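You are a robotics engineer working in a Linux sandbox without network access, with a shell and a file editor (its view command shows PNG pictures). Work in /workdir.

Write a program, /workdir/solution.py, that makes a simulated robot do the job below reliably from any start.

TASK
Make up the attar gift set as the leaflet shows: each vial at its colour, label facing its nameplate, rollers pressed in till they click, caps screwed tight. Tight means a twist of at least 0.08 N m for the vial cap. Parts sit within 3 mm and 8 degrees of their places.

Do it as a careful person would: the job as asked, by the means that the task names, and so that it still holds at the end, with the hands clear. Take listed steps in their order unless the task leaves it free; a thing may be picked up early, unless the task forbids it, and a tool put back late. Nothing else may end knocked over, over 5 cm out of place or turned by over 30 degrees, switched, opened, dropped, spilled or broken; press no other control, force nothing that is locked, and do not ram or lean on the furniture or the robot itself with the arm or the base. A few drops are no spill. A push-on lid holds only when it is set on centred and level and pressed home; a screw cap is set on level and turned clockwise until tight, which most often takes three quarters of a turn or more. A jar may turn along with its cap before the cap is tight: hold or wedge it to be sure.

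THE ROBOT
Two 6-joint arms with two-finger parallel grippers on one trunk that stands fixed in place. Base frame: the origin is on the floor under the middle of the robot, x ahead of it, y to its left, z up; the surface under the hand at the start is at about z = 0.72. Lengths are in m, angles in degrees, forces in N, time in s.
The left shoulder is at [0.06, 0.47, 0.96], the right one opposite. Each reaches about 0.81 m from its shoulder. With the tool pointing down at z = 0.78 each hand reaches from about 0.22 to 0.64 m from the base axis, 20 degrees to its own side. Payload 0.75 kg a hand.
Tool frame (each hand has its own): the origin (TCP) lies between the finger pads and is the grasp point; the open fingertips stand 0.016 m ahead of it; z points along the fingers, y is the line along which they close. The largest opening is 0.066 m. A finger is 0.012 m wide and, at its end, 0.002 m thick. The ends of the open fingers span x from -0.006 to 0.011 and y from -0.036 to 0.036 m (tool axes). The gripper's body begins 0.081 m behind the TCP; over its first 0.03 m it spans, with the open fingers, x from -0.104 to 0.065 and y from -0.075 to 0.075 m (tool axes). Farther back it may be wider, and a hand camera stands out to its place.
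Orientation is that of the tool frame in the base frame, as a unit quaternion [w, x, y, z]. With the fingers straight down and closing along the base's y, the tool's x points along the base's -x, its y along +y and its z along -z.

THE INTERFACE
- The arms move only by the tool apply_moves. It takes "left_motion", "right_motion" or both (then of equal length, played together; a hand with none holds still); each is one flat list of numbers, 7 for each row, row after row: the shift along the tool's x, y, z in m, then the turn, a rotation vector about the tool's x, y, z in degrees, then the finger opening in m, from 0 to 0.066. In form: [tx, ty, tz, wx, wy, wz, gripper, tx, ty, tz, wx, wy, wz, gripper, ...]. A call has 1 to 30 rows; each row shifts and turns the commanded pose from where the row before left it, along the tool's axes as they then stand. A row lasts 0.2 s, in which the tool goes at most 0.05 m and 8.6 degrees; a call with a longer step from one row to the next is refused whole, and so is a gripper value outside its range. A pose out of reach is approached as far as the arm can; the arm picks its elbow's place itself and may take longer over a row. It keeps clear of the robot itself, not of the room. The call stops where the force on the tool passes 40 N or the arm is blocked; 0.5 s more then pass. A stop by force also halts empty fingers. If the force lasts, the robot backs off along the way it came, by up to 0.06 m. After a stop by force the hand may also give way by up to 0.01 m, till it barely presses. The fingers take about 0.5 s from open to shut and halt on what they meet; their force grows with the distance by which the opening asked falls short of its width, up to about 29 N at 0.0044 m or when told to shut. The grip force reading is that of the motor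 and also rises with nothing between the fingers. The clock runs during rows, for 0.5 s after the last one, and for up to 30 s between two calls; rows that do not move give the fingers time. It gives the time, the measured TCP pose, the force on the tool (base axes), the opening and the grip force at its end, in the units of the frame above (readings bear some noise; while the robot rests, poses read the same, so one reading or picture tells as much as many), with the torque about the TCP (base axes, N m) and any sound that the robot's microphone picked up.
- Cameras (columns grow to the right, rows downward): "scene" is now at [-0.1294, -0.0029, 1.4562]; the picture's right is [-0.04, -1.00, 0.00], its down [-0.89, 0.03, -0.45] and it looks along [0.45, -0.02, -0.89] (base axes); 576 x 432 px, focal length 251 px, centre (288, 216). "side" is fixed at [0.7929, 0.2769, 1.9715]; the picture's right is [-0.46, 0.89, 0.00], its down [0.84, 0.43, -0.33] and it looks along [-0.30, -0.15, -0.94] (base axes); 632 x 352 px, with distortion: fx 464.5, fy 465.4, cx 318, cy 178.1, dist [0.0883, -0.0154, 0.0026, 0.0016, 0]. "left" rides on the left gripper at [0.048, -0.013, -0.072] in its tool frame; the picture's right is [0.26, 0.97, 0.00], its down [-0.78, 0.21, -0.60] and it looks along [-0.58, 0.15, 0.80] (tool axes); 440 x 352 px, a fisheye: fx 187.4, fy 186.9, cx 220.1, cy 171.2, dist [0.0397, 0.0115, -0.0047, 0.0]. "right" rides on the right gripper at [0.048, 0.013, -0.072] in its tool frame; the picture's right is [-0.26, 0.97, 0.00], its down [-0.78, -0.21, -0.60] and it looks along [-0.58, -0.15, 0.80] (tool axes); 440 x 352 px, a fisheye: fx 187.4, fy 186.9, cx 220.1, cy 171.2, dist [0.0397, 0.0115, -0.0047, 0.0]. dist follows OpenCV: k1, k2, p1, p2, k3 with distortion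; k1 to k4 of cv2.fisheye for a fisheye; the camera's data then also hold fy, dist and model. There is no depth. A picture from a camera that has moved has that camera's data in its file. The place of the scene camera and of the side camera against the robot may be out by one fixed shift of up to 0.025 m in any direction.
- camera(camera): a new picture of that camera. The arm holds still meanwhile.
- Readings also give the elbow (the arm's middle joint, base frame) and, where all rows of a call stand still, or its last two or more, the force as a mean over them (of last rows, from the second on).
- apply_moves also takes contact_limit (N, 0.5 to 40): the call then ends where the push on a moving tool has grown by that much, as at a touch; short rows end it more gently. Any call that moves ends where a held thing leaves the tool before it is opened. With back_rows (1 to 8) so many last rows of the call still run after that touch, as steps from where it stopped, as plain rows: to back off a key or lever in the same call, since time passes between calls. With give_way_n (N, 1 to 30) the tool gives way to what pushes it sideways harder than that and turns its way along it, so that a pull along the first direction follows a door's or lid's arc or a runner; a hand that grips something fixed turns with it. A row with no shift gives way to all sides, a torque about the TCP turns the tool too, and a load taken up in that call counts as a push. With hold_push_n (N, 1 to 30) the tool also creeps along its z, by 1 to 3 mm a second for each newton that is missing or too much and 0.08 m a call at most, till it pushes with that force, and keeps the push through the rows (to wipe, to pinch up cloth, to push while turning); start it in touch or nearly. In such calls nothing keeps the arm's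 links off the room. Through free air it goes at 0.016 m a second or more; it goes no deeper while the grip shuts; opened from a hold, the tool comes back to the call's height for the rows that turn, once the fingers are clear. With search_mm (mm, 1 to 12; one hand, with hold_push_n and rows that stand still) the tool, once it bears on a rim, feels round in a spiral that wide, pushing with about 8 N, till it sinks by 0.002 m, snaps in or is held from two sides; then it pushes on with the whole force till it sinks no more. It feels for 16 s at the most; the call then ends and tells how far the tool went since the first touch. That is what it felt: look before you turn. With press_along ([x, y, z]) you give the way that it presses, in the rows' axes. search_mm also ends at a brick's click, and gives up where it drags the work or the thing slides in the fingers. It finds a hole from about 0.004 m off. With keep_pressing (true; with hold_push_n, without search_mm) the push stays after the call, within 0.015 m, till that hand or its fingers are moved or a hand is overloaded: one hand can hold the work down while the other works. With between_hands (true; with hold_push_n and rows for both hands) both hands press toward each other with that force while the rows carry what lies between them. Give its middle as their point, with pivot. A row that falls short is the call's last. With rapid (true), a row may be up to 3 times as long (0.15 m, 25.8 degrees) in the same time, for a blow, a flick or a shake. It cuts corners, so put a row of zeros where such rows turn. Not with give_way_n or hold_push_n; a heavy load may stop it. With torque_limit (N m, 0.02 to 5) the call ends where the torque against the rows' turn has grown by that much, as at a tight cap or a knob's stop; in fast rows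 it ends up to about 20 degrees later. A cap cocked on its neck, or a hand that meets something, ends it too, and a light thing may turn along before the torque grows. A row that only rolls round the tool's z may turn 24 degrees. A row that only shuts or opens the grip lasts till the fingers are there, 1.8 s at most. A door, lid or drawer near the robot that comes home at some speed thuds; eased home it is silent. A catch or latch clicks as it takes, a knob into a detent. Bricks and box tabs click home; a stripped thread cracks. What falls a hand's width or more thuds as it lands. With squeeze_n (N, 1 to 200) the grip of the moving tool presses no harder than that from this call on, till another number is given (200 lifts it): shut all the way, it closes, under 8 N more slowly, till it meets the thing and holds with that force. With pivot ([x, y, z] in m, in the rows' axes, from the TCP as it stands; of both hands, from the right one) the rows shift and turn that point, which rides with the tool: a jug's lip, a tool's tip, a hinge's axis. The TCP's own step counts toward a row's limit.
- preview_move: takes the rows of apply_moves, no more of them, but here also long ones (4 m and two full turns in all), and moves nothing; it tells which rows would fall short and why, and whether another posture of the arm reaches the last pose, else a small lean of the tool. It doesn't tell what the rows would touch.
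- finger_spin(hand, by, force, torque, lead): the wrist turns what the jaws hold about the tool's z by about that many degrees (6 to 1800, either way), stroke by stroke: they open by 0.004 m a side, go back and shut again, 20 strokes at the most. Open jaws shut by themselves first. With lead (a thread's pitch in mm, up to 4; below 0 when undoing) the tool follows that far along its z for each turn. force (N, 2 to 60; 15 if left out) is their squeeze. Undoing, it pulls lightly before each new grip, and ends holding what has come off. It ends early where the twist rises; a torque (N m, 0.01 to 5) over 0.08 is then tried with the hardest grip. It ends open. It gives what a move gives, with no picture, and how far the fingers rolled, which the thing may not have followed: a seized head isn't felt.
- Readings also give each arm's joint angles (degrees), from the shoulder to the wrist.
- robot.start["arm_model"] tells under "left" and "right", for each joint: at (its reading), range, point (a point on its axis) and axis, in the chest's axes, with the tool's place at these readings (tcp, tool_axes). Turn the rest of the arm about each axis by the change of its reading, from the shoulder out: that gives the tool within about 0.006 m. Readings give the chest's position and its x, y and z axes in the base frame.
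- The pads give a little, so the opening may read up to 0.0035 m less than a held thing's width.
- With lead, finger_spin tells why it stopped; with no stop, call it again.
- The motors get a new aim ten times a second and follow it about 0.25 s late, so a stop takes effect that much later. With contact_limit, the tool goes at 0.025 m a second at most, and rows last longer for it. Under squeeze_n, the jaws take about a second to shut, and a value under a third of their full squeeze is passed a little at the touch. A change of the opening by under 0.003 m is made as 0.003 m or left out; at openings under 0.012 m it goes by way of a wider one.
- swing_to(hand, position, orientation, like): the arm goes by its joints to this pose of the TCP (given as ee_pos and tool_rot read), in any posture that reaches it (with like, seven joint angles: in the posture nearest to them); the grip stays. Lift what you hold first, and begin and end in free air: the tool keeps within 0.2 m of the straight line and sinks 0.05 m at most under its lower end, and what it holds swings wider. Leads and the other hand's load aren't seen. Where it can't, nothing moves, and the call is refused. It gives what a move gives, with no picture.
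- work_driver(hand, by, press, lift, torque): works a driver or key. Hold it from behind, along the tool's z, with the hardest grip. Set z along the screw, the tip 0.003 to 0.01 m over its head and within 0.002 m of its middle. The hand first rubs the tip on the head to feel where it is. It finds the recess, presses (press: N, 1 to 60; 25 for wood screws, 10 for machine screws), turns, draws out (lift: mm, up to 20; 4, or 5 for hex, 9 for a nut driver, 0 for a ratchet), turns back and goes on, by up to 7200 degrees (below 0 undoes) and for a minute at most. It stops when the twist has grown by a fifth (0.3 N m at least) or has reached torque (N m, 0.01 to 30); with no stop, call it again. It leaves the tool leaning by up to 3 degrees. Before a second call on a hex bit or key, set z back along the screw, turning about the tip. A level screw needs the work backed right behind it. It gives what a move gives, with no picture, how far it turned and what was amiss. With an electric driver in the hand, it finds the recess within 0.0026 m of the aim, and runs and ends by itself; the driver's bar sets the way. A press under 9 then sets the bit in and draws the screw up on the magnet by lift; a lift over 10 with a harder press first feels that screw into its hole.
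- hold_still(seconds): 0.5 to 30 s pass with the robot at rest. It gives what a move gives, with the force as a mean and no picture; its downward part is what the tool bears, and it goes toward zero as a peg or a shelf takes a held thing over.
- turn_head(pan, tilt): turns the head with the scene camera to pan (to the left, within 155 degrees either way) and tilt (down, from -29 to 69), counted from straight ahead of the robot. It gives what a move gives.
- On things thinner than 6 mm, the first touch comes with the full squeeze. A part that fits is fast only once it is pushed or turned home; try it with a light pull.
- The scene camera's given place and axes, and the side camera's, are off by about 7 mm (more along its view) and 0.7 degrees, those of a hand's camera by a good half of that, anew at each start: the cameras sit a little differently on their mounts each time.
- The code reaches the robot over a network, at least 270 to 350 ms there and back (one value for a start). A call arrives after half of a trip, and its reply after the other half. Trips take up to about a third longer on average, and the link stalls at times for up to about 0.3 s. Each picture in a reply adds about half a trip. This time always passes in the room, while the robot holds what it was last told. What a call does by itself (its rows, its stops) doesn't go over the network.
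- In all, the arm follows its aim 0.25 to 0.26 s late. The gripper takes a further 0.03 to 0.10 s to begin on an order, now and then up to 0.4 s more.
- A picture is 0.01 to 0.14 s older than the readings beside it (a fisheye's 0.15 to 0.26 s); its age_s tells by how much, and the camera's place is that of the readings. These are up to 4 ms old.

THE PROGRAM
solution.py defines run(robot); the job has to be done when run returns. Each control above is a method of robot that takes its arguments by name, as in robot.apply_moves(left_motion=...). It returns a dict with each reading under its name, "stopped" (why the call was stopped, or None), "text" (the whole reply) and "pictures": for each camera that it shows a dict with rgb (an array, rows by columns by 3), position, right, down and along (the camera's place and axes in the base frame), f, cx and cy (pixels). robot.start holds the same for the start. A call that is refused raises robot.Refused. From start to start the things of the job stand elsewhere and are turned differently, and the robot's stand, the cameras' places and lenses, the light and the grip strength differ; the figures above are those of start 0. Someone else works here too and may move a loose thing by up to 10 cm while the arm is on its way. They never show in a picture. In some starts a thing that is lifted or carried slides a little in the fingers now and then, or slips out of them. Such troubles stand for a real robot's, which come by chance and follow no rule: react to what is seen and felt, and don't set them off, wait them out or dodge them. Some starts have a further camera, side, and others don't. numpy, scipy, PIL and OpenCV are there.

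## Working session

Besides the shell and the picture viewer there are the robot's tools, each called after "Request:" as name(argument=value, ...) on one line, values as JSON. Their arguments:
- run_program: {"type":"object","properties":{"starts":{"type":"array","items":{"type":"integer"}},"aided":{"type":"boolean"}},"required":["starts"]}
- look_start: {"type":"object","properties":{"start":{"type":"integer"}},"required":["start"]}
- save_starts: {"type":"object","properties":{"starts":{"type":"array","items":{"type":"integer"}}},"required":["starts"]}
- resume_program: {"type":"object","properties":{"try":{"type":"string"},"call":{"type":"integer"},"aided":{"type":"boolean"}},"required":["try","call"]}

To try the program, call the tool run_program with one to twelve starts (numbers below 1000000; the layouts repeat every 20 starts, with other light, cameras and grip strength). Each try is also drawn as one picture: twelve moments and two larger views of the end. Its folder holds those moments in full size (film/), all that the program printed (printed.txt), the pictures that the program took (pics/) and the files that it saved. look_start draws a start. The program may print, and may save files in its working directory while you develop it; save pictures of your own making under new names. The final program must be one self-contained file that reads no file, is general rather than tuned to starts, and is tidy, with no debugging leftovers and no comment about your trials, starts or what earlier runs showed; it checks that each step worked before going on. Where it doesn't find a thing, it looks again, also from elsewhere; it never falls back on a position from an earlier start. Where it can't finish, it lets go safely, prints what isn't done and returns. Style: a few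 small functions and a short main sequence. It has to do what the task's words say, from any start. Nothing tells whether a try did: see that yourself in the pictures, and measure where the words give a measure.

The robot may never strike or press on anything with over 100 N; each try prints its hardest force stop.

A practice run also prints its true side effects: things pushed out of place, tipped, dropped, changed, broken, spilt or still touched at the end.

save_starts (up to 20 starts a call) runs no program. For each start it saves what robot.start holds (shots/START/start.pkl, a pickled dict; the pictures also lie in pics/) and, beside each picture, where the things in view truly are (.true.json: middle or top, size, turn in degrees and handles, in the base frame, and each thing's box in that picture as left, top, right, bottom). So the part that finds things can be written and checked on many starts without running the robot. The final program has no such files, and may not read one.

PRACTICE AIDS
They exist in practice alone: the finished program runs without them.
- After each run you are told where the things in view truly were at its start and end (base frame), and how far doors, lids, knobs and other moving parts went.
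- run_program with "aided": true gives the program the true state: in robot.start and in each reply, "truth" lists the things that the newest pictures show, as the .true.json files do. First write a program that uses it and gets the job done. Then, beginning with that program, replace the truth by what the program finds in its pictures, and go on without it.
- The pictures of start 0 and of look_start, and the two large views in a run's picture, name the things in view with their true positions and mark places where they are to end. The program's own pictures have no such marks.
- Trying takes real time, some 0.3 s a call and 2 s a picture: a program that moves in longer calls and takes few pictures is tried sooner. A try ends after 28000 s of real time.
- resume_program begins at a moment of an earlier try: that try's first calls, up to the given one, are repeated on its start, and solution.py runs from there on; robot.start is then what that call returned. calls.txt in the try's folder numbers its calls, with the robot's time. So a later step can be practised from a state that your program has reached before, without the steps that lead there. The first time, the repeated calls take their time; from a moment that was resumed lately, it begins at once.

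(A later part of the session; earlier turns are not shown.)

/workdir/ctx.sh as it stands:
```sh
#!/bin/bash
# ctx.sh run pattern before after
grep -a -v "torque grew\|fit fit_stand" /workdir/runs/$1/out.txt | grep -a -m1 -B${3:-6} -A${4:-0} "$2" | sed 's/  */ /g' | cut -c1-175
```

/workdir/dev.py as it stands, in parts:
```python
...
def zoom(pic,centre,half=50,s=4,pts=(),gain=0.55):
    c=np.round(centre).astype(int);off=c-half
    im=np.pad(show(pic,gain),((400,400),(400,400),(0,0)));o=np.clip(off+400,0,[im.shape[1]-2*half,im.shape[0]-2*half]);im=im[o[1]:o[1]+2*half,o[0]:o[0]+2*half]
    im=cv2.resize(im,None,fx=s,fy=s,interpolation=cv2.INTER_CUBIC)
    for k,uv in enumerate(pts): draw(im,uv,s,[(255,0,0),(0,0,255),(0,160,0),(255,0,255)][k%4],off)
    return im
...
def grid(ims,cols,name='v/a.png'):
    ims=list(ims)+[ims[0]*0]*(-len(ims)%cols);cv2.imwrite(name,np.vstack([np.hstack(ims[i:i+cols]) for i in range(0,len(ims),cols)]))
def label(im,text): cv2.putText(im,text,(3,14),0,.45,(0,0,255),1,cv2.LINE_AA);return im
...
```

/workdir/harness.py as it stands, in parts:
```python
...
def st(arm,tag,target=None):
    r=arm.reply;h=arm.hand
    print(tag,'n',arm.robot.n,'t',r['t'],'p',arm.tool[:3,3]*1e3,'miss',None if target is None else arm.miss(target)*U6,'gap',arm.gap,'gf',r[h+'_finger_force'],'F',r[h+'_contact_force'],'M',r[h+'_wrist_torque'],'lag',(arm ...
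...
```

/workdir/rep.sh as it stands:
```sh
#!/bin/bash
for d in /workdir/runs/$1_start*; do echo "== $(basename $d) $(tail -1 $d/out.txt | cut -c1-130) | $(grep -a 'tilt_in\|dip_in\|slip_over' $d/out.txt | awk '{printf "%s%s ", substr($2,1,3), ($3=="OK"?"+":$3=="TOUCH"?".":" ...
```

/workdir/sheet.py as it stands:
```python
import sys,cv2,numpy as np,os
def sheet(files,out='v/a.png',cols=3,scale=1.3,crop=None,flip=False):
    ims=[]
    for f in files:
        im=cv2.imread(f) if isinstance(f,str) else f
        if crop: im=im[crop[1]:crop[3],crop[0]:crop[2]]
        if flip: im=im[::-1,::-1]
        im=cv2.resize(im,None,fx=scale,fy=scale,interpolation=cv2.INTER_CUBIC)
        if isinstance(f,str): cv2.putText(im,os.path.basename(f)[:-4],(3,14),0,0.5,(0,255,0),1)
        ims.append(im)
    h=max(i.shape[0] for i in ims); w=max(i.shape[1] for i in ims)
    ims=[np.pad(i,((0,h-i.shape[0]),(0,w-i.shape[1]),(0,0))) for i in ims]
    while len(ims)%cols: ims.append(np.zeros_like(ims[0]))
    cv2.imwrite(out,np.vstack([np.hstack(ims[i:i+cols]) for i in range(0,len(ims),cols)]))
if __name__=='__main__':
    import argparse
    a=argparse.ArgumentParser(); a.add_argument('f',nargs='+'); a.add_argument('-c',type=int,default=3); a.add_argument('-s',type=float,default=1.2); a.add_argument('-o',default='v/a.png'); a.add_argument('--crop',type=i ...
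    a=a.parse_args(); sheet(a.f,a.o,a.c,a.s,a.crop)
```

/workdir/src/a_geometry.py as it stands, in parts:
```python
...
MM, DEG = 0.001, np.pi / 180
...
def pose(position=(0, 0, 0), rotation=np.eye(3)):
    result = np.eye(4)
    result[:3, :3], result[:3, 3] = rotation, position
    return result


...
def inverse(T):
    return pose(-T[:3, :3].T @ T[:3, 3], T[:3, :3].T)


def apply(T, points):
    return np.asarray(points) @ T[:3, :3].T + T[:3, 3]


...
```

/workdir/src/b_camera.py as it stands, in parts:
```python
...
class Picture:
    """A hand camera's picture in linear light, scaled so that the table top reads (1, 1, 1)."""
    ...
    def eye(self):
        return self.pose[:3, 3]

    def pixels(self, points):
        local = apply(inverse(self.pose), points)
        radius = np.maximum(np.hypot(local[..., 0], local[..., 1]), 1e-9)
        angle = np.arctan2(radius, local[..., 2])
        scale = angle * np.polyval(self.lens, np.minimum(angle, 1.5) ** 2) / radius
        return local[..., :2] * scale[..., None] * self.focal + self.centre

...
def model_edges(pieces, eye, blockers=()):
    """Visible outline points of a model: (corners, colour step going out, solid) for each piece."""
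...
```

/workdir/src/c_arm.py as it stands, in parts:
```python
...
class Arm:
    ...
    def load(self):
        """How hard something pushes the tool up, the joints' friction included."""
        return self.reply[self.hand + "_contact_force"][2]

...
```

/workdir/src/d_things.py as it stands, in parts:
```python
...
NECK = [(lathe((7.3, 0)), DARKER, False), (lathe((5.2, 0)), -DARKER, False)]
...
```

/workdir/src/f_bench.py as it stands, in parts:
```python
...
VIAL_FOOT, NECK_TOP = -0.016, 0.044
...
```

```bash
cd /workdir && for s in 28 31; do echo == $s; grep -a "dip_in\|TROUBLE\|axis.*neck\|held roller\|released roller\|PLAN roller" runs/035_start$s/out.txt | sed 's/  */ /g' | cut -c1-150 | awk '/roller/{f=1} f' | grep -v "no loose" | head -70; done
```

```text
== 28
PLAN roller left stage pitch 90 cost 4.6 [ 0.28 -0.01 0.73] [0.38 0.11 0.73] cam z -0.00 -0.00
 released roller n438 est [389.38 120.67 726.79] tilt 90 yaw 30 true-est [ 4.62 -0.67 0.21] tilt 90 yaw -62.0
PLAN roller left final pitch 55 cost 0.4 [0.38 0.11 0.73] [0.37 0.03 0.78] cam z -0.57 0.82
 held roller n454 est [396.05 60.08 821.52] tilt 1 yaw -133 true-est [4.95 0.92 2.48] tilt 1 yaw 59.0
 axis n454 neck score 0.89 [0.71 0.97]
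 dip_in roller TOUCH n461 calls 6 depth -1.0 ahead 1.1 left 1.5 Fz 7.8
TROUBLE n467 dropped on purpose
PLAN roller left final pitch 65 cost 2.3 [0.23 0.06 0.73] [ 0.38 -0.03 0.78] cam z -0.42 0.91
 held roller n513 est [404.71 10.63 828.95] tilt 1 yaw -117 true-est [4.29 1.37 1.05] tilt 3 yaw 65.0
 axis n513 neck score 0.45 [ 0.42 -0.36]
TROUBLE n513 the jasmine vial's neck is not where it should be
 released roller n522 est [450.88 59.93 728.26] tilt 90 yaw 60 true-est [ 5.12 1.07 -1.26] tilt 90 yaw -32.0
PLAN roller left final pitch 55 cost 0.6 [0.45 0.05 0.73] [ 0.4 -0.08 0.78] cam z -0.57 0.82
TROUBLE n568 the arm was stopped on its way
 released roller n579 est [449.4 61.04 726.9 ] tilt 90 yaw 60 true-est [3.6 0.96 0.1 ] tilt 90 yaw -31.0
PLAN roller left final pitch 55 cost 0.4 [0.44 0.05 0.73] [0.36 0.01 0.78] cam z -0.57 0.82
 held roller n624 est [382.84 45.28 822.85] tilt 1 yaw -128 true-est [5.16 1.72 3.15] tilt 1 yaw 85.0
 axis n624 neck score 0.91 [0.71 0.8 ]
 dip_in roller TOUCH n633 calls 8 depth 2.3 ahead 0.7 left -0.7 Fz 4.7
 held roller n636 est [388.72 47.8 822.48] tilt 2 yaw -127 true-est [4.28 0.2 0.52] tilt 2 yaw 86.0
 axis n636 neck score 0.93 [0.74 0.59]
 dip_in roller MISSED n645 calls 8 depth 0.5 ahead 0.7 left 2.7 Fz 6.7
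 held roller n648 est [388.86 46.28 824.74] tilt 2 yaw -127 true-est [3.14 0.72 0.26] tilt 4 yaw 86.0
 axis n648 neck score 0.86 [0.68 0.78]
 dip_in roller MISSED n654 calls 5 depth 0.4 ahead 1.8 left 2.6 Fz 8.5
 held roller n657 est [389.09 46.31 824.03] tilt 2 yaw -127 true-est [ 2.91 -0.31 -0.03] tilt 6 yaw 86.0
 axis n657 neck score 0.84 [0.75 0.88]
 dip_in roller MISSED n662 calls 4 depth -0.1 ahead 1.3 left 2.7 Fz 7.3
 held roller n665 est [388.19 45.37 823.36] tilt 1 yaw -127 true-est [3.81 0.63 0.64] tilt 8 yaw 86.0
 axis n665 neck score 0.77 [0.86 0.94]
 dip_in roller MISSED n672 calls 6 depth 1.8 ahead 0.7 left 0.5 Fz 6.5
 held roller n675 est [387.62 46.34 821.95] tilt 0 yaw -127 true-est [ 2.38 -0.34 0.05] tilt 9 yaw 87.0
 axis n675 neck score 0.86 [0.91 0.58]
 dip_in roller MISSED n682 calls 6 depth -0.5 ahead 0.7 left 2.1 Fz 7.9
 held roller n685 est [389.47 45.84 823.84] tilt 0 yaw -127 true-est [2.53 0.16 0.16] tilt 9 yaw 87.0
 axis n685 neck score 0.81 [0.75 0.72]
 dip_in roller MISSED n692 calls 6 depth 0.3 ahead 1.2 left 2.4 Fz 6.7
 held roller n695 est [389.06 47.73 821.85] tilt 0 yaw -127 true-est [2.94 0.27 0.15] tilt 9 yaw 87.0
 axis n695 neck score 0.86 [1.05 0.57]
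 dip_in roller MISSED n703 calls 7 depth -2.2 ahead 1.7 left 3.3 Fz 10.0
 held roller n706 est [388.83 46.31 823.5 ] tilt 1 yaw -127 true-est [3.17 0.69 0.5 ] tilt 10 yaw 86.0
 axis n706 neck score 0.81 [1.22 1.22]
 dip_in roller OK n714 calls 7 depth 3.8 ahead 1.3 left 0.1 Fz 4.4
 released roller n718 est [360.54 9.06 794.67] tilt 1 yaw -127 true-est [ 1.46 -0.06 -2.67] tilt 0 yaw 82.0
PLAN roller left final pitch 45 cost 1.3 [0.39 0.34 0.72] [ 0.38 -0.04 0.78] cam z -0.44 0.71
 held roller n756 est [368.36 7.27 823.2 ] tilt 1 yaw -82 true-est [ 3.64 0.73 -0.2 ] tilt 20 yaw 76.0
 axis n756 neck score 0.89 [0.18 0.46]
 dip_in roller TOUCH n765 calls 8 depth -1.0 ahead 1.5 left -0.2 Fz 7.8
 held roller n768 est [374.28 0.09 822.32] tilt 0 yaw -82 true-est [2.72 0.91 1.68] tilt 19 yaw 76.0
 axis n768 neck score 0.92 [ 0.05 -0.32]
 dip_in roller MISSED n776 calls 7 depth 0.5 ahead 1.3 left 1.0 Fz 8.1
 held roller n779 est [376.54 3.77 822.55] tilt 0 yaw -83 true-est [2.46 1.23 0.45] tilt 19 yaw 76.0
 axis n779 neck score 0.91 [ 0.07 -0.48]
 dip_in roller MISSED n785 calls 5 depth 0.4 ahead 1.5 left 0.8 Fz 6.1
 held roller n788 est [376.45 1.5 822.8 ] tilt 0 yaw -82 true-est [ 2.55 0.5 -0.8 ] tilt 19 yaw 91.0
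 axis n788 neck score 0.93 [ 0.07 -0.66]
 dip_in roller OK n795 calls 6 depth 3.3 ahead 1.1 left -0.7 Fz 3.9
 released roller n799 est [379.96 -46.24 795.19] tilt 1 yaw -82 true-est [ 3.04 0.24 -0.19] tilt 18 yaw 92.0
== 31
PLAN roller left final pitch 65 cost 1.9 [0.31 0.31 0.73] [ 0.42 -0.05 0.78] cam z -0.42 0.91
 held roller n608 est [427.5 -8.01 813.82] tilt 2 yaw -102 true-est [3.5 0.01 0.18] tilt 1 yaw 72.0
 axis n608 neck score 0.93 [1.03 0.29]
 dip_in roller TOUCH n617 calls 8 depth -0.0 ahead 1.5 left 2.5 Fz 7.7
 held roller n620 est [433.04 -7.98 824.25] tilt 1 yaw -102 true-est [ 2.96 -0.02 0.75] tilt 2 yaw 72.0
 axis n620 neck score 0.49 [-0.01 0.44]
TROUBLE n620 the rose vial's neck is not where it should be
 released roller n629 est [449.45 60.32 727.34] tilt 90 yaw 120 true-est [ 1.55 -0.32 -0.34] tilt 90 yaw -151.0
PLAN roller left final pitch 65 cost 0.7 [0.45 0.05 0.73] [ 0.38 -0.03 0.78] cam z -0.42 0.91
 held roller n689 est [404.57 12.11 823.14] tilt 1 yaw -112 true-est [ 3.43 -1.11 -0.14] tilt 2 yaw 54.0
 axis n689 neck score 0.72 [0.59 0.25]
 dip_in roller TOUCH n696 calls 6 depth -1.4 ahead 1.9 left 2.2 Fz 8.3
 held roller n699 est [402.77 11.62 825.46] tilt 0 yaw -112 true-est [3.23 0.38 1.54] tilt 1 yaw 54.0
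 axis n699 neck score 0.43 [-0.47 -0.17]
TROUBLE n699 the jasmine vial's neck is not where it should be
 released roller n707 est [450.91 58.7 728.76] tilt 90 yaw 60 true-est [-0.91 3.3 -1.76] tilt 90 yaw 150.0
PLAN roller left final pitch 55 cost 0.4 [0.44 0.05 0.73] [0.35 0.02 0.78] cam z -0.57 0.82
 held roller n756 est [386.54 44.84 821.29] tilt 0 yaw -143 true-est [ 3.46 -0.84 0.71] tilt 2 yaw -19.0
 axis n756 neck score 0.98 [ 1.16 -0.1 ]
 dip_in roller TOUCH n762 calls 5 depth -0.2 ahead 1.0 left 2.5 Fz 8.0
 held roller n765 est [387.05 46.89 823.67] tilt 0 yaw -142 true-est [ 3.95 -0.89 0.33] tilt 2 yaw -19.0
 axis n765 neck score 0.95 [0.64 0.42]
 dip_in roller OK n773 calls 7 depth 4.9 ahead 0.2 left 0.0 Fz 3.0
 released roller n777 est [350.41 16.46 793.6 ] tilt 0 yaw -143 true-est [ 3.59 -0.46 -1.6 ] tilt 0 yaw -18.0
PLAN roller left stage pitch 90 cost 4.8 [0.38 0.21 0.73] [0.38 0.17 0.73] cam z -0.00 0.00
 released roller n815 est [390.81 179.84 726.86] tilt 90 yaw 30 true-est [ 4.19 -2.84 0.14] tilt 90 yaw -58.0
PLAN roller left final pitch 55 cost 0.5 [0.38 0.17 0.73] [ 0.42 -0.07 0.78] cam z -0.57 0.82
 held roller n830 est [369.32 -67.11 813.09] tilt 1 yaw -8 true-est [ 2.68 -0.89 -0.09] tilt 9 yaw -177.0
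 axis n830 neck score 0.79 [0.97 0.91]
 dip_in roller TOUCH n839 calls 8 depth -0.4 ahead 1.8 left -0.6 Fz 6.8
 held roller n842 est [372.09 -68.31 822.37] tilt 1 yaw -8 true-est [ 1.91 -0.69 0.63] tilt 7 yaw -177.0
 axis n842 neck score 0.66 [1.59 1.44]
 dip_in roller MISSED n847 calls 4 depth 0.4 ahead 1.1 left -0.6 Fz 6.7
 held roller n850 est [372.2 -70.57 826.87] tilt 1 yaw -8 true-est [ 1.8 -1.43 0.13] tilt 6 yaw -177.0
 axis n850 neck score 0.70 [1.02 0.38]
 dip_in roller MISSED n856 calls 5 depth 0.5 ahead 1.0 left -0.6 Fz 7.8
 held roller n859 est [371.23 -67.98 826.98] tilt 1 yaw -8 true-est [ 1.77 -1.02 0.02] tilt 7 yaw -177.0
 axis n859 neck score 0.90 [0.32 0.98]
 dip_in roller OK n868 calls 8 depth 4.8 ahead 0.4 left 0.1 Fz 4.6
 released roller n872 est [416.09 -81.87 793.68] tilt 0 yaw -8 true-est [-0.09 -0.13 -1.68] tilt 0 yaw -172.0
PLAN roller left stage pitch 90 cost 4.8 [0.31 0.18 0.73] [0.32 0.17 0.73] cam z -0.00 0.00
 released roller n913 est [329.62 181.04 726.87] tilt 90 yaw 30 true-est [ 4.38 -1.04 0.13] tilt 90 yaw 120.0
PLAN roller left final pitch 55 cost 0.6 [0.32 0.18 0.73] [ 0.38 -0.04 0.78] cam z -0.57 0.82
 held roller n929 est [405.95 -2.57 816.25] tilt 1 yaw -129 true-est [ 4.05 -0.43 1.75] tilt 0 yaw 37.0
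 axis n929 neck score 0.93 [-0.16 0.34]
 dip_in roller TOUCH n936 calls 6 depth 0.6 ahead 0.9 left 1.4 Fz 4.9
 held roller n939 est [408.88 -1.61 823.36] tilt 0 yaw -128 true-est [ 3.12 -0.39 0.64] tilt 1 yaw 37.0
 axis n939 neck score 0.88 [-0.05 0.37]
 dip_in roller MISSED n948 calls 8 depth 0.2 ahead 1.0 left 2.5 Fz 6.1
 held roller n951 est [411.4 -3.25 825.37] tilt 1 yaw -128 true-est [ 2.6 -0.75 0.63] tilt 2 yaw 37.0
 axis n951 neck score 0.90 [-0.25 -0.22]
 dip_in roller OK n960 calls 8 depth 3.0 ahead 1.0 left 1.4 Fz 4.5
 released roller n964 est [379.99 -38.27 795.47] tilt 0 yaw -129 true-est [ 3.01 0.27 -3.47] tilt 0 yaw 40.0
```

```bash
cd /workdir && for r in 030 031 032 033 034; do ./rep.sh $r | grep "^==" | cut -c1-200; done; cat dev.py sv.py | head -80; cat t56.py
```

```text
== 030_start1    again 0.002 lat [1.93 2.43 0.51 0.54] rim [-0.87 -0.87 -2.9 ] deep [-0.58 -0.4   2.24] rot [-1.64  0.89 -0.02] | | turns 
== 031_start20 CHECKPOINT survey call 70 t 157.1 | | turns 
== 031_start21 CHECKPOINT survey call 70 t 159.6 | | turns 
== 031_start22 CHECKPOINT survey call 70 t 154.3 | | turns 
== 031_start23 CHECKPOINT survey call 70 t 156.4 | | turns 
== 031_start24 CHECKPOINT survey call 70 t 156.0 | | turns 
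== 031_start25 CHECKPOINT survey call 70 t 160.1 | | turns 
== 031_start26 CHECKPOINT survey call 70 t 145.6 | | turns 
== 031_start27 CHECKPOINT survey call 70 t 153.6 | | turns 
== 031_start28 CHECKPOINT survey call 70 t 148.5 | | turns 
== 031_start29 CHECKPOINT survey call 70 t 157.5 | | turns 
== 032_start30 CHECKPOINT survey call 70 t 152.5 | | turns 
== 032_start31 CHECKPOINT survey call 70 t 159.3 | | turns 
== 032_start32 CHECKPOINT survey call 70 t 161.8 | | turns 
== 032_start33 CHECKPOINT survey call 70 t 159.1 | | turns 
== 032_start34 CHECKPOINT survey call 70 t 158.3 | | turns 
== 032_start35 CHECKPOINT survey call 70 t 160.5 | | turns 
== 032_start36 CHECKPOINT survey call 70 t 166.7 | | turns 
== 032_start37 CHECKPOINT survey call 70 t 155.3 | | turns 
== 032_start38 CHECKPOINT survey call 70 t 153.6 | | turns 
== 032_start39 CHECKPOINT survey call 70 t 152.8 | | turns 
== 033_start20 END [1, 0, 0] troubles 10 | ros+ | turns 
== 033_start21 END [5, 5, 5] troubles 2 | ros+ jas+ khu+ rol+ rol+ rol- rol+ cap+ cap+ cap+ | turns 149 149 150 149 150 147 10 8 149 150 150 149 150 138 8 150 150 149 150 150 137 5 
== 033_start22 END [5, 5, 5] troubles 5 | ros+ jas+ khu+ rol+ rol- rol+ rol+ rol+ cap+ cap+ cap+ | turns 150 150 150 150 149 147 2 1 150 150 149 149 150 147 9 2 150 149 149 150 150 149 2 3 
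== 033_start23 END [5, 5, 5] troubles 1 | ros+ jas+ khu+ rol+ rol+ rol+ cap+ cap+ cap+ | turns 150 150 150 150 150 149 13 14 149 150 149 150 149 148 5 3 150 150 149 150 150 146 7 5 
== 033_start25 END [1, 1, 1] troubles 10 | ros+ jas+ khu+ | turns 
== 033_start26 END [5, 5, 5] troubles 0 | ros+ jas+ khu+ rol+ rol- rol- rol- rol- rol- rol+ rol+ cap+ cap+ cap+ | turns 149 149 149 149 149 149 7 12 150 149 149 149 149 147 3 3 150 150 150 149 150 149
== 034_start20 END [5, 5, 5] troubles 0 yaws [1, -3, 1] z [758, 758, 758, 791, 791, 791, 792] | ros+ jas+ khu+ rol- rol+ rol- rol+ rol- rol+ cap+ cap+ cap+ | turns 150 150 149 149 150 149 3 5 150 150 
== 034_start24 END [5, 5, 5] troubles 2 yaws [-2, -2, 0] z [758, 758, 758, 791, 791, 791] | ros+ jas+ khu+ rol- rol- rol+ rol- rol+ rol+ rol+ cap+ cap+ cap+ | turns 150 150 150 150 150 146 7 149 150 1
== 034_start25 <run_path>.Trouble: a pose is out of reach | ros- ros- ros+ jas+ khu+ rol+ rol+ | turns 
== 034_start27 END [5, 5, 5] troubles 2 yaws [0, 0, 1] z [758, 758, 758, 791, 792, 792] | ros+ jas+ khu+ rol+ rol- rol+ rol- rol+ cap+ cap+ cap+ | turns 150 150 150 150 149 140 5 150 150 150 149 149 1
== 034_start34 END [5, 5, 5] troubles 0 yaws [-1, -1, 0] z [758, 758, 758, 791, 791, 791, 791, 791, 792] | ros+ jas+ khu- khu+ rol- rol+ rol+ rol+ cap- cap+ cap+ cap+ | turns 150 150 150 149 149 137 1
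== 034_start37 END [5, 5, 5] troubles 1 yaws [1, -3, 0] z [758, 758, 758, 791, 791, 791, 791, 792, 792] | ros+ jas+ khu+ rol+ rol- rol- rol+ rol+ cap+ cap+ cap+ | turns 150 149 150 150 150 150 10 10 1
import glob,pickle,sys
for _f in sorted(glob.glob('/workdir/src/[a-y]_*.py')): exec(compile(open(_f).read(),_f,'exec'))
from sheet import sheet
np.set_printoptions(precision=2,suppress=True,linewidth=200)
def given_pose(p):
    U,_,V=np.linalg.svd(np.column_stack([p['right'],p['down'],p['along']])); return pose(p['position'],U@V)
def show(pic,gain=0.55): return (np.clip(pic.light*gain,0,1)**(1/2.2)*255).astype(np.uint8)[:,:,::-1].copy()
def draw(im,uv,s,col=(0,0,255),off=(0,0)):
    for u in np.asarray(uv).reshape(-1,2): cv2.circle(im,(int(((u[0]-off[0]+.5)*s-.5)*16),int(((u[1]-off[1]+.5)*s-.5)*16)),14,col,-1,cv2.LINE_AA,4)
def zoom(pic,centre,half=50,s=4,pts=(),gain=0.55):
    c=np.round(centre).astype(int);off=c-half
    im=np.pad(show(pic,gain),((400,400),(400,400),(0,0)));o=np.clip(off+400,0,[im.shape[1]-2*half,im.shape[0]-2*half]);im=im[o[1]:o[1]+2*half,o[0]:o[0]+2*half]
    im=cv2.resize(im,None,fx=s,fy=s,interpolation=cv2.INTER_CUBIC)
    for k,uv in enumerate(pts): draw(im,uv,s,[(255,0,0),(0,0,255),(0,160,0),(255,0,255)][k%4],off)
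    return im
def load(run):
    D=pickle.load(open((glob.glob(f'/workdir/runs/{run}/log.pkl')+glob.glob(f'/workdir/runs/{run}*/log.pkl'))[0],'rb'))
    for p in D['pics']: p['pic']=Picture(p['shot'],p['pose'])
    return D
def raw(p): return p['shot']['rgb'][:,:,::-1].copy()
U6=np.repeat([1e3,57.296],3)
def plane(pic,T,u=(-20,20),v=(-5,65),s=8,gain=.5,grid=5):
    """picture laid on the x-z plane of T (mm), with a grid"""
    U,V=np.meshgrid(np.arange(u[0],u[1],1/s),np.arange(v[1],v[0],-1/s))
    im=lookup(show(pic,gain),pic.pixels(apply(T,np.dstack([U,0*U,V])*MM)),cv2.INTER_CUBIC).copy()
    for a in range(int(np.ceil(u[0]/grid))*grid,u[1],grid):
        for b in range(int(np.ceil(v[0]/grid))*grid,v[1],grid):
            cv2.circle(im,(int((a-u[0])*s),int((v[1]-b)*s)),1 if (a%10 or b%10) else 2,(255,0,0) if a and b else (0,0,255),-1)
    return im
def facing(T,eye):
    e=apply(inverse(T),eye);return T@pose((0,0,0),rot_z(heading(e)+np.pi/2))
def poly_dist(pic,corners,pts):
    """signed pixel distance of pts from a convex piece's outline"""
    ring=silhouette(corners,pic.eye)-pic.eye
    inward=unit(np.cross(ring,np.roll(ring,-1,0)))
    return -(unit(pic.rays(pts))@inward.T).min(1)*pic.focal[0]
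def fit_shape(sets,make,p0,psig,sigma=(3,3,.05,.1,.1,5),reaches=(3,2,2,2),view_sigma=0.4):
    """sets: list of (pictures,T). returns params, poses"""
    p=np.array(p0,float);Ts=[T for _,T in sets];nv=sum(len(s[0]) for s in sets);sh=np.zeros((nv,2))
    for reach in reaches:
        obs=[];M=make(p);v=0
        for k,(pics,_) in enumerate(sets):
            for pic in pics:
                eye=apply(inverse(Ts[k]),pic.eye)
                for m,piece in enumerate(M):
                    pts,al=outline(piece[0],eye);keep=np.ones(len(pts),bool)
                    for o in M:
                        if o is not piece and o[2] and piece[2]: keep&=~covered(pts,o[0],eye,.004)
                    if len(piece)>3: keep&=piece[3](pts,eye)
                    if keep.sum()<2: continue
                    e,n,f,_=find_edges(pic,apply(Ts[k],pts[keep]),al[keep]@Ts[k][:3,:3].T,np.tile(piece[1],(keep.sum(),1)),reach)
                    if f.any(): obs.append((k,v,pic,m,e[f]))
                v+=1
        sg=np.array(sigma)*np.repeat([MM,DEG],3)
        def res(x):
            M=make(x[:len(p)]);TT=[Ts[k]@from_vector(x[len(p)+6*k:][:6]*sg) for k in range(len(sets))];S=x[len(p)+6*len(sets):].reshape(-1,2)
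            return np.concatenate([poly_dist(pic,apply(TT[k],M[m][0]),e+S[v]) for k,v,pic,m,e in obs]+[(x[:len(p)]-p0)/psig*.3,x[len(p):len(p)+6*len(sets)]*.3,S.ravel()/view_sigma*.3*3])
        r=least_squares(res,np.r_[p,np.zeros(6*len(sets)),sh.ravel()],loss='soft_l1',f_scale=.3,max_nfev=12,diff_step=None,x_scale=1.0)
        p=r.x[:len(p)];Ts=[Ts[k]@from_vector(r.x[len(p)+6*k:][:6]*sg) for k in range(len(sets))];sh=r.x[len(p)+6*len(sets):].reshape(-1,2)
        print(p,'med',np.median(abs(r.fun)).round(3),len(r.fun))
    return p,Ts
def overlay(pic,M,T,half=40,s=5,gain=.5):
    pts,al,st=model_edges([m[:3] for m in M],apply(inverse(T),pic.eye))
    uv=pic.pixels(apply(T,pts));return zoom(pic,(uv.min(0)+uv.max(0))/2,half,s,[uv],gain)
def lying(c,yaw,length): 
    return pose(c,rot_z(yaw)@rot_y(np.pi/2))@pose((0,0,-length/2))
def recal(D):
    for p in D['pics']:
        o,m,e=D['cal'][p['hand']];p['pic'].pose=forward(p['hand'],p['readings']+o)@m@from_vector(e)
    return D
DS=(0,1,2,3,5,6,7,9,12,15,16,19)
def data(s):
    D=pickle.load(open(f'runs/009_start{s}/log.pkl','rb'));parts,fix,stand=pickle.load(open(f'runs/009_start{s}/parts.pkl','rb'))
    P=[p for p in D['pics'] if p['tag']]
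    for p in P: p['pic']=Picture(p['shot'],p['pose'])
    return P,parts,fix,stand
def grid(ims,cols,name='v/a.png'):
    ims=list(ims)+[ims[0]*0]*(-len(ims)%cols);cv2.imwrite(name,np.vstack([np.hstack(ims[i:i+cols]) for i in range(0,len(ims),cols)]))
def label(im,text): cv2.putText(im,text,(3,14),0,.45,(0,0,255),1,cv2.LINE_AA);return im
def true_of(p,name,near):
from sv import *
def held_sets(runs):
    out=[]
    for run in runs:
        P=pickle.load(open(f'runs/{run}/log.pkl','rb'))['pics'];prev=None
        for i,p in enumerate(P):
            if p['tag'].startswith('sight_neck') and p['kind']=='roller':
                first=P[i-1]['tag'].startswith('pick_up')
                p=dict(p,run=run,first=first,pick=P[i-1] if first else None);p['pic']=Picture(p['shot'],p['pose']);out.append(p)
    return out
def errors(p,T):
    mid=apply(T,(0,0,.0105));t=true_of(p,'roller',mid);ts=true_of(p,'stand',mid)
    return (t['centre']-mid)*1e3-np.r_[(ts['centre']-p['stand'][:3,3])[:2],0]*1e3
if __name__=='__main__':
    S=held_sets([os.path.basename(d) for d in sorted(glob.glob('runs/03[34]_*'))]);ims=[]
    for p in S:
        if not p['first']: continue
        T=p['tool']@p['held'];frame=pose(apply(p['tool'],PADS),rot_z(heading(p['tool'][:,1])-np.pi/2));within=inverse(frame)@T
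        pieces=[(apply(within,c),s,o) for c,s,o in ROLLER_TOP]
        fits=[fit_outline([p['pic']],pieces,shifted(frame,-sl*MM*UP),(1.5,.3,1,.5,1.2,.7),(5,3,2,2)) for sl in (0,2,4,6,8)]
        f=max(fits,key=lambda f:f.score-.035*abs(f.pose[2,3]-frame[2,3])/MM);R=frame[:3,:3]
        e0=errors(p,T)@R;e1=errors(p,f.pose@within)@R
        print(p['run'],p['n'],'prior err',e0.round(1),'fit err',e1.round(1),' '.join('%.2f@%.1f'%(q.score,(q.pose-frame)[2,3]*1e3) for q in fits[:3]))
        if abs(e1[2])>1.5 or abs(e1[0])>2:
            pic=p['pic'];uv=lambda T:pic.pixels(apply(T,model_edges(ROLLER_TOP,apply(inverse(T),pic.eye))[0]))
            ims.append(label(zoom(pic,uv(T).mean(0),35,5,[uv(T),uv(f.pose@within)],.4),p['run']+' %d'%p['n']))
    grid(ims,4)
```

```bash
cd /workdir && export OMP_NUM_THREADS=1 && cat sv.py | head -20; cat > t57.py <<'E'
from sv import *
ims=[]
for run,ns in (('035_start31',(608,620,689,699)),('035_start28',(513,624))):
    P=pickle.load(open(f'runs/{run}/log.pkl','rb'))['pics']
    for i,p in enumerate(P):
        if p['n'] in ns:
            pic=Picture(p['shot'],p['pose']);st=P[i+1]['stand'] if P[i+1]['stand'] is not None else p['stand']
            c=min((st@pose((x*MM,0,NECK_TOP)) for x in (-56,0,56)),key=lambda T:np.linalg.norm(T[:2,3]-pic.eye[:2]))
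            uv=pic.pixels(apply(c,model_edges(NECK,apply(inverse(c),pic.eye))[0]))
            ims.append(label(zoom(pic,uv.mean(0),45,4,[uv],.4),run+' %d'%p['n']))
grid(ims,3)
E
python t57.py
```

```text
from t32 import *
def survey_set(s):
    name=f'v/survey_{s}.pkl'
    if not os.path.exists(name):
        run=glob.glob(f'runs/03[12]_start{s}')[0];D=pickle.load(open(run+'/log.pkl','rb'))
        stand,cal,TT=pickle.load(open(glob.glob(run+'/cal_*.pkl')[0],'rb'))
        P=[p for p in D['pics'] if p['tag'].startswith('look_at<survey')]
        seen={(t['name'],tuple(np.round(t['centre'],2))):t for t in TT+[t for p in P for t in p['truth'] or []]}
        pickle.dump((P,stand,list(seen.values())),open(name,'wb'))
    P,stand,TT=pickle.load(open(name,'rb'))
    for p in P: p['pic']=Picture(p['shot'],p['pose'])
    return P,stand,TT
def mapim(c): return (np.clip(c*.5,0,1)**(1/2.2)*255).astype(np.uint8)[::-1,::-1,::-1].copy()
def contour(im,m,col): cv2.drawContours(im,cv2.findContours(m[::-1,::-1].astype(np.uint8),cv2.RETR_LIST,cv2.CHAIN_APPROX_NONE)[0],-1,col,1)
def mpix(p): return (int(MAP.shape[1]-1-(p[1]-MAP[0,0,1])/CELL),int(MAP.shape[0]-1-(p[0]-MAP[0,0,0])/CELL))
class FakeBench(Bench):
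    def __init__(s,stand,stage=(0,0,0)):
        s.stand,s.parts,s.room,s.front=stand,[],list(UNEXPLORED),.2;s.stage=dict(zip(VIALS,stage));s.snags=[];s.mistaken=[]
def kind_of(t):
    n=t['name'];return 'roller' if 'plug' in n else 'cap' if 'vial cap' in n else n.split()[0] if 'attar vial' in n else None
```

View /workdir/v/a.png

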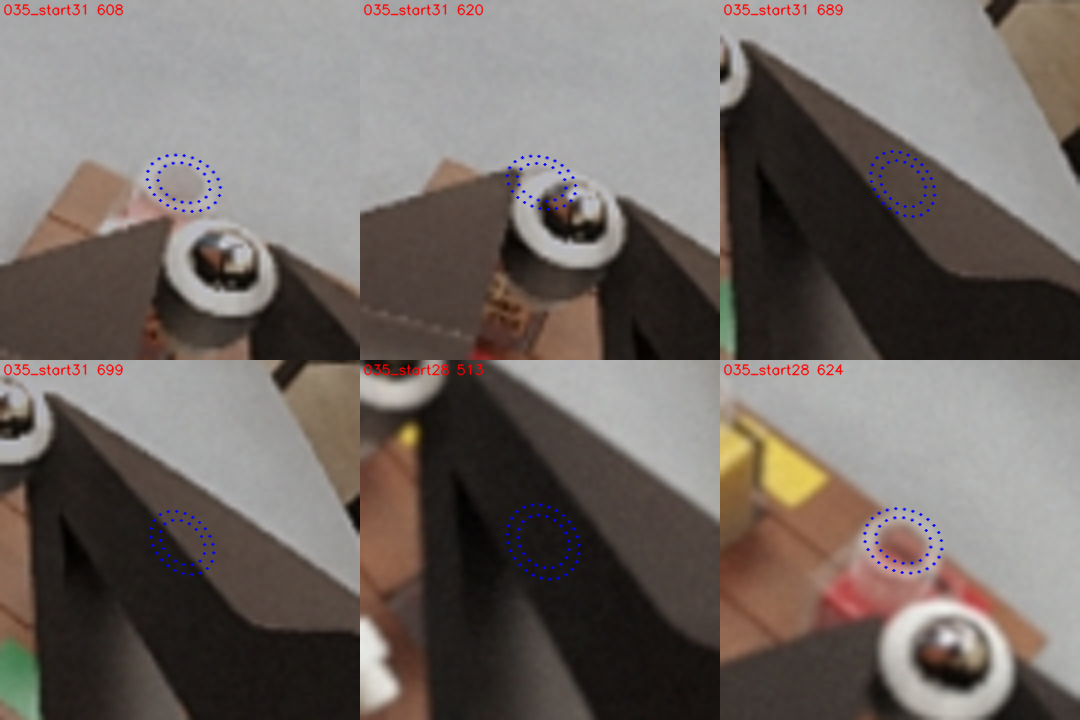

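```bash
cd /workdir && ./ctx.sh 035_start28 "TROUBLE n568" 6 0; echo; ./ctx.sh 035_start29 "TROUBLE n417" 24 0; echo;  ./ctx.sh 035_start29 "TROUBLE n992" 8 0; echo; ./ctx.sh 035_start28 "TROUBLE n357" 4 0; echo; ./ctx.sh 035_start25 "TROUBLE n180" 6 0
```

```text
 fit stand n526 est [383.37 -26.53 732. ] tilt 0 yaw -72 true-est [2.63 0.53 0. ] tilt 0 yaw -73.0
survey ['cap 1.90 [0.32 0.13]', 'cap 1.81 [0.23 0.12]', 'cap 1.88 [0.31 0.25]', 'roller 1.51 [0.45 0.06]', 'roller 1.41 [0.38 0.35]']
 inspected(3, True) roller n558 est [452.36 61.01 726.83] tilt 90 yaw 59 true-est [ 3.64 -0.01 0.17] tilt 90 yaw -32.0
PLAN roller left final pitch 55 cost 0.6 [0.45 0.05 0.73] [ 0.4 -0.08 0.78] cam z -0.57 0.82
 again 0.56 [-0.19 -0.9 -0.25]
 [568] ["left hand out of reach, approached as far as the arm can: row 16 (row 16: the arm would meet the robot's bod
TROUBLE n568 the arm was stopped on its way

 fit stand n270 est [366.26 -48.06 732. ] tilt 0 yaw -42 true-est [2.74 2.06 0. ] tilt 0 yaw -41.0
 fit stand n279 est [342.1 -16.64 732. ] tilt 0 yaw -41 true-est [1.9 1.64 0. ] tilt 0 yaw -41.0
 inspected(5, True) jasmine n290 est [ 491.01 -150.97 731.94] tilt 90 yaw -44 true-est [3.99 2.97 0.06] tilt 90 yaw 136.0
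PLAN jasmine right stage pitch 70 cost 14.6 [ 0.47 -0.13 0.73] [0.34 0.14 0.73] cam z -0.34 -0.34
 again 0.65 [ 0.85 2.18 -0.27]
 released jasmine n307 est [329.04 115.49 732.99] tilt 90 yaw -120 true-est [ 0.96 0.51 -0.99] tilt 90 yaw 60.0
 inspected(5, True) jasmine n318 est [329.17 116.77 732.21] tilt 90 yaw -119 true-est [ 0.83 -0.77 -0.21] tilt 90 yaw 60.0
PLAN jasmine left stage pitch 90 cost 12.4 [0.34 0.14 0.73] [0.31 0.19 0.73] cam z 0.00 -0.00
 again 0.52 [-1.19 -1.75 0.69]
 released jasmine n335 est [335.29 177.11 733.01] tilt 90 yaw -30 true-est [-0.29 1.89 -1.01] tilt 90 yaw 150.0
 inspected(3, True) jasmine n341 est [333.62 176.88 733.04] tilt 90 yaw -29 true-est [ 1.38 2.12 -1.04] tilt 90 yaw 150.0
PLAN jasmine left final pitch 55 cost 5.9 [0.31 0.19 0.73] [ 0.34 -0.02 0.74] cam z 0.57 -0.82
 again 0.69 [-0.45 1.54 -0.22]
 held jasmine n350 est [342.02 -14.69 795.67] tilt 1 yaw -43 true-est [0.98 1.69 1.33] tilt 2 yaw -41.0
 fit stand n350 est [341.32 -15.64 732. ] tilt 0 yaw -41 true-est [2.68 0.64 0. ] tilt 0 yaw -41.0
 n361 edge out -2.1 side -1.0 z -5.6 Fz 2.6
TROUBLE n361 a pose is out of reach
 released jasmine n371 est [451.01 0.26 750.27] tilt 0 yaw -90 true-est [ 0.99 4.74 -0.27] tilt 0 yaw -88.0
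 fit stand n375 est [341.98 -15.44 732. ] tilt 0 yaw -41 true-est [2.02 1.44 0. ] tilt 0 yaw -41.0
survey ['jasmine 1.69 [0.45 0. ]', 'cap 1.70 [0.4 0.31]', 'cap 1.47 [0.37 0.06]', 'roller 1.48 [0.35 0.12]', 'roller 1.51 [0.41 0.22]', 'roller 1.23 [ 0.28 -0.05]']
PLAN stand right final pitch 0 cost 3.2 [ 0.34 -0.02 0.74] [ 0.36 -0.09 0.74] cam z -0.00 -0.00
 fit stand n402 est [341.37 -17.63 732. ] tilt 0 yaw -41 true-est [2.63 3.63 0. ] tilt 0 yaw -41.0
 fit stand n404 est [341.67 -16.38 732. ] tilt 0 yaw -41 true-est [2.33 2.38 0. ] tilt 0 yaw -41.0
 fit stand n417 est [351.25 -87.74 732. ] tilt 0 yaw -97 true-est [2.75 2.74 0. ] tilt 0 yaw -97.0
TROUBLE n417 no loose rose is in sight

 released roller n961 est [ 390.56 -180.23 727.12] tilt 90 yaw -30 true-est [3.44 2.23 1.88] tilt 131 yaw -165.0
 inspected(6, True) roller n974 est [ 390.49 -180.29 727.62] tilt 71 yaw -15 true-est [3.51 2.29 1.38] tilt 131 yaw -165.0
PLAN roller right final pitch 55 cost 0.2 [ 0.38 -0.18 0.72] [ 0.31 -0.13 0.78] cam z -0.28 0.82
 again 0.51 [-1.73 1.98 0.13]
 held roller n984 est [ 355.53 -132.55 820.72] tilt 1 yaw 176 true-est [2.47 2.55 4.28] tilt 60 yaw 127.0
 fit stand n984 est [328.72 -77.88 732. ] tilt 0 yaw -109 true-est [2.28 1.88 0. ] tilt 0 yaw -109.0
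 axis n984 neck score 0.93 [ 0.28 -0.46]
 dip_in roller TOUCH n989 calls 4 depth 5.3 ahead 0.6 left 0.3 Fz 2.1
TROUBLE n992 the roller has shifted in the fingers

INJECT n320 khus share 0.0 from [ 0.39 -0.18 0.8 ] to ([0.422, -0.24, 0.732], 90) in stand [214.63 -23.08 -12. ]
TROUBLE n320 dropped on purpose
 fit stand n326 est [383.59 -26.76 732. ] tilt 0 yaw -72 true-est [ 3.41 -0.24 0. ] tilt 0 yaw -73.0
survey ['khus 1.10 [ 0.41 -0.22]', 'cap 1.94 [0.32 0.13]', 'cap 1.74 [0.23 0.12]', 'cap 1.81 [0.31 0.25]', 'roller 1.48 [0.24 0.06]', 'roller 1.36 [ 0.29 -0.01]', 'roller 1.32
TROUBLE n357 the khus is not where it was seen

 fit stand n145 est [369.6 30.12 732. ] tilt 0 yaw 95 true-est [-2.6 -2.12 0. ] tilt 0 yaw 94.0
survey ['jasmine 1.53 [ 0.46 -0.08]', 'khus 1.53 [ 0.38 -0.1 ]', 'cap 1.88 [0.47 0.27]', 'cap 1.89 [0.46 0.34]', 'cap 1.46 [ 0.46 -0.07]', 'cap 1.56 [0.6 0.4]', 'roller 1.67 [
PLAN stand left final pitch 0 cost 5.4 [0.37 0.03 0.74] [0.37 0.03 0.74] cam z 0.00 0.00
 fit stand n173 est [368.64 30.52 732. ] tilt 0 yaw 94 true-est [-1.64 -2.52 0. ] tilt 0 yaw 94.0
 fit stand n175 est [369.36 30.13 732. ] tilt 0 yaw 95 true-est [-2.36 -2.13 0. ] tilt 0 yaw 94.0
 [180] stopped in row 7 (left hand): the held thing left the tool
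TROUBLE n180 the hand was stopped or lost what it held
```

```bash
cd /workdir && grep -a -h -B1 "TROUBLE.*\(stopped\|lost\)" runs/0{16,17,18,19,20,21,22,33,34,35}_*/out.txt | grep -a "\[" | sed 's/\[[0-9]*\]//' | cut -c1-100 | sort | uniq -c | sort -rn | head -20; for d in runs/03[345]_*; do echo -n "$(basename $d | cut -c1-3,10-):$(grep -a -c 'left the\|no longer\|slipped' $d/out.txt) "; done
```

```text
      1   [66 apply_moves] 130.0 stopped in row 6 (right hand): the held thing left the tool; the commanded 
      1   [537 apply_moves] 1069.8 stopped in row 1 (right hand): the held thing left the tool; the commande
      1   [40 apply_moves] 81.9 stopped in row 7 (left hand): the held thing left the tool; the commanded po
      1   [309 apply_moves] 588.2 stopped in row 7 (right hand): the force on the tool passed its limit at 4
      1   [296 apply_moves] 580.5 stopped in row 4 (left hand): the force on the tool passed its limit at 54
      1   [227 apply_moves] 416.2 stopped in row 7 (right hand): the held thing left the tool; the commanded
      1   [223 apply_moves] 437.2 stopped in row 1 (right hand): the held thing left the tool; the commanded
      1   [172 apply_moves] 335.3 stopped in row 6 (right hand): the held thing left the tool; the commanded
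      1   [114 apply_moves] 211.9 stopped in row 5 (right hand): the held thing left the tool; the commanded
      1    stopped in row 7 (left hand): the held thing left the tool
      1    ["left hand out of reach, approached as far as the arm can: row 16 (row 16: the arm would meet th
03320:1 03321:0 03322:2 03323:0 03325:2 03326:0 03420:0 03424:0 03425:0 03427:0 03434:0 03437:0 03525:1 03528:0 03529:0 03530:0 03531:0 03532:0 
```

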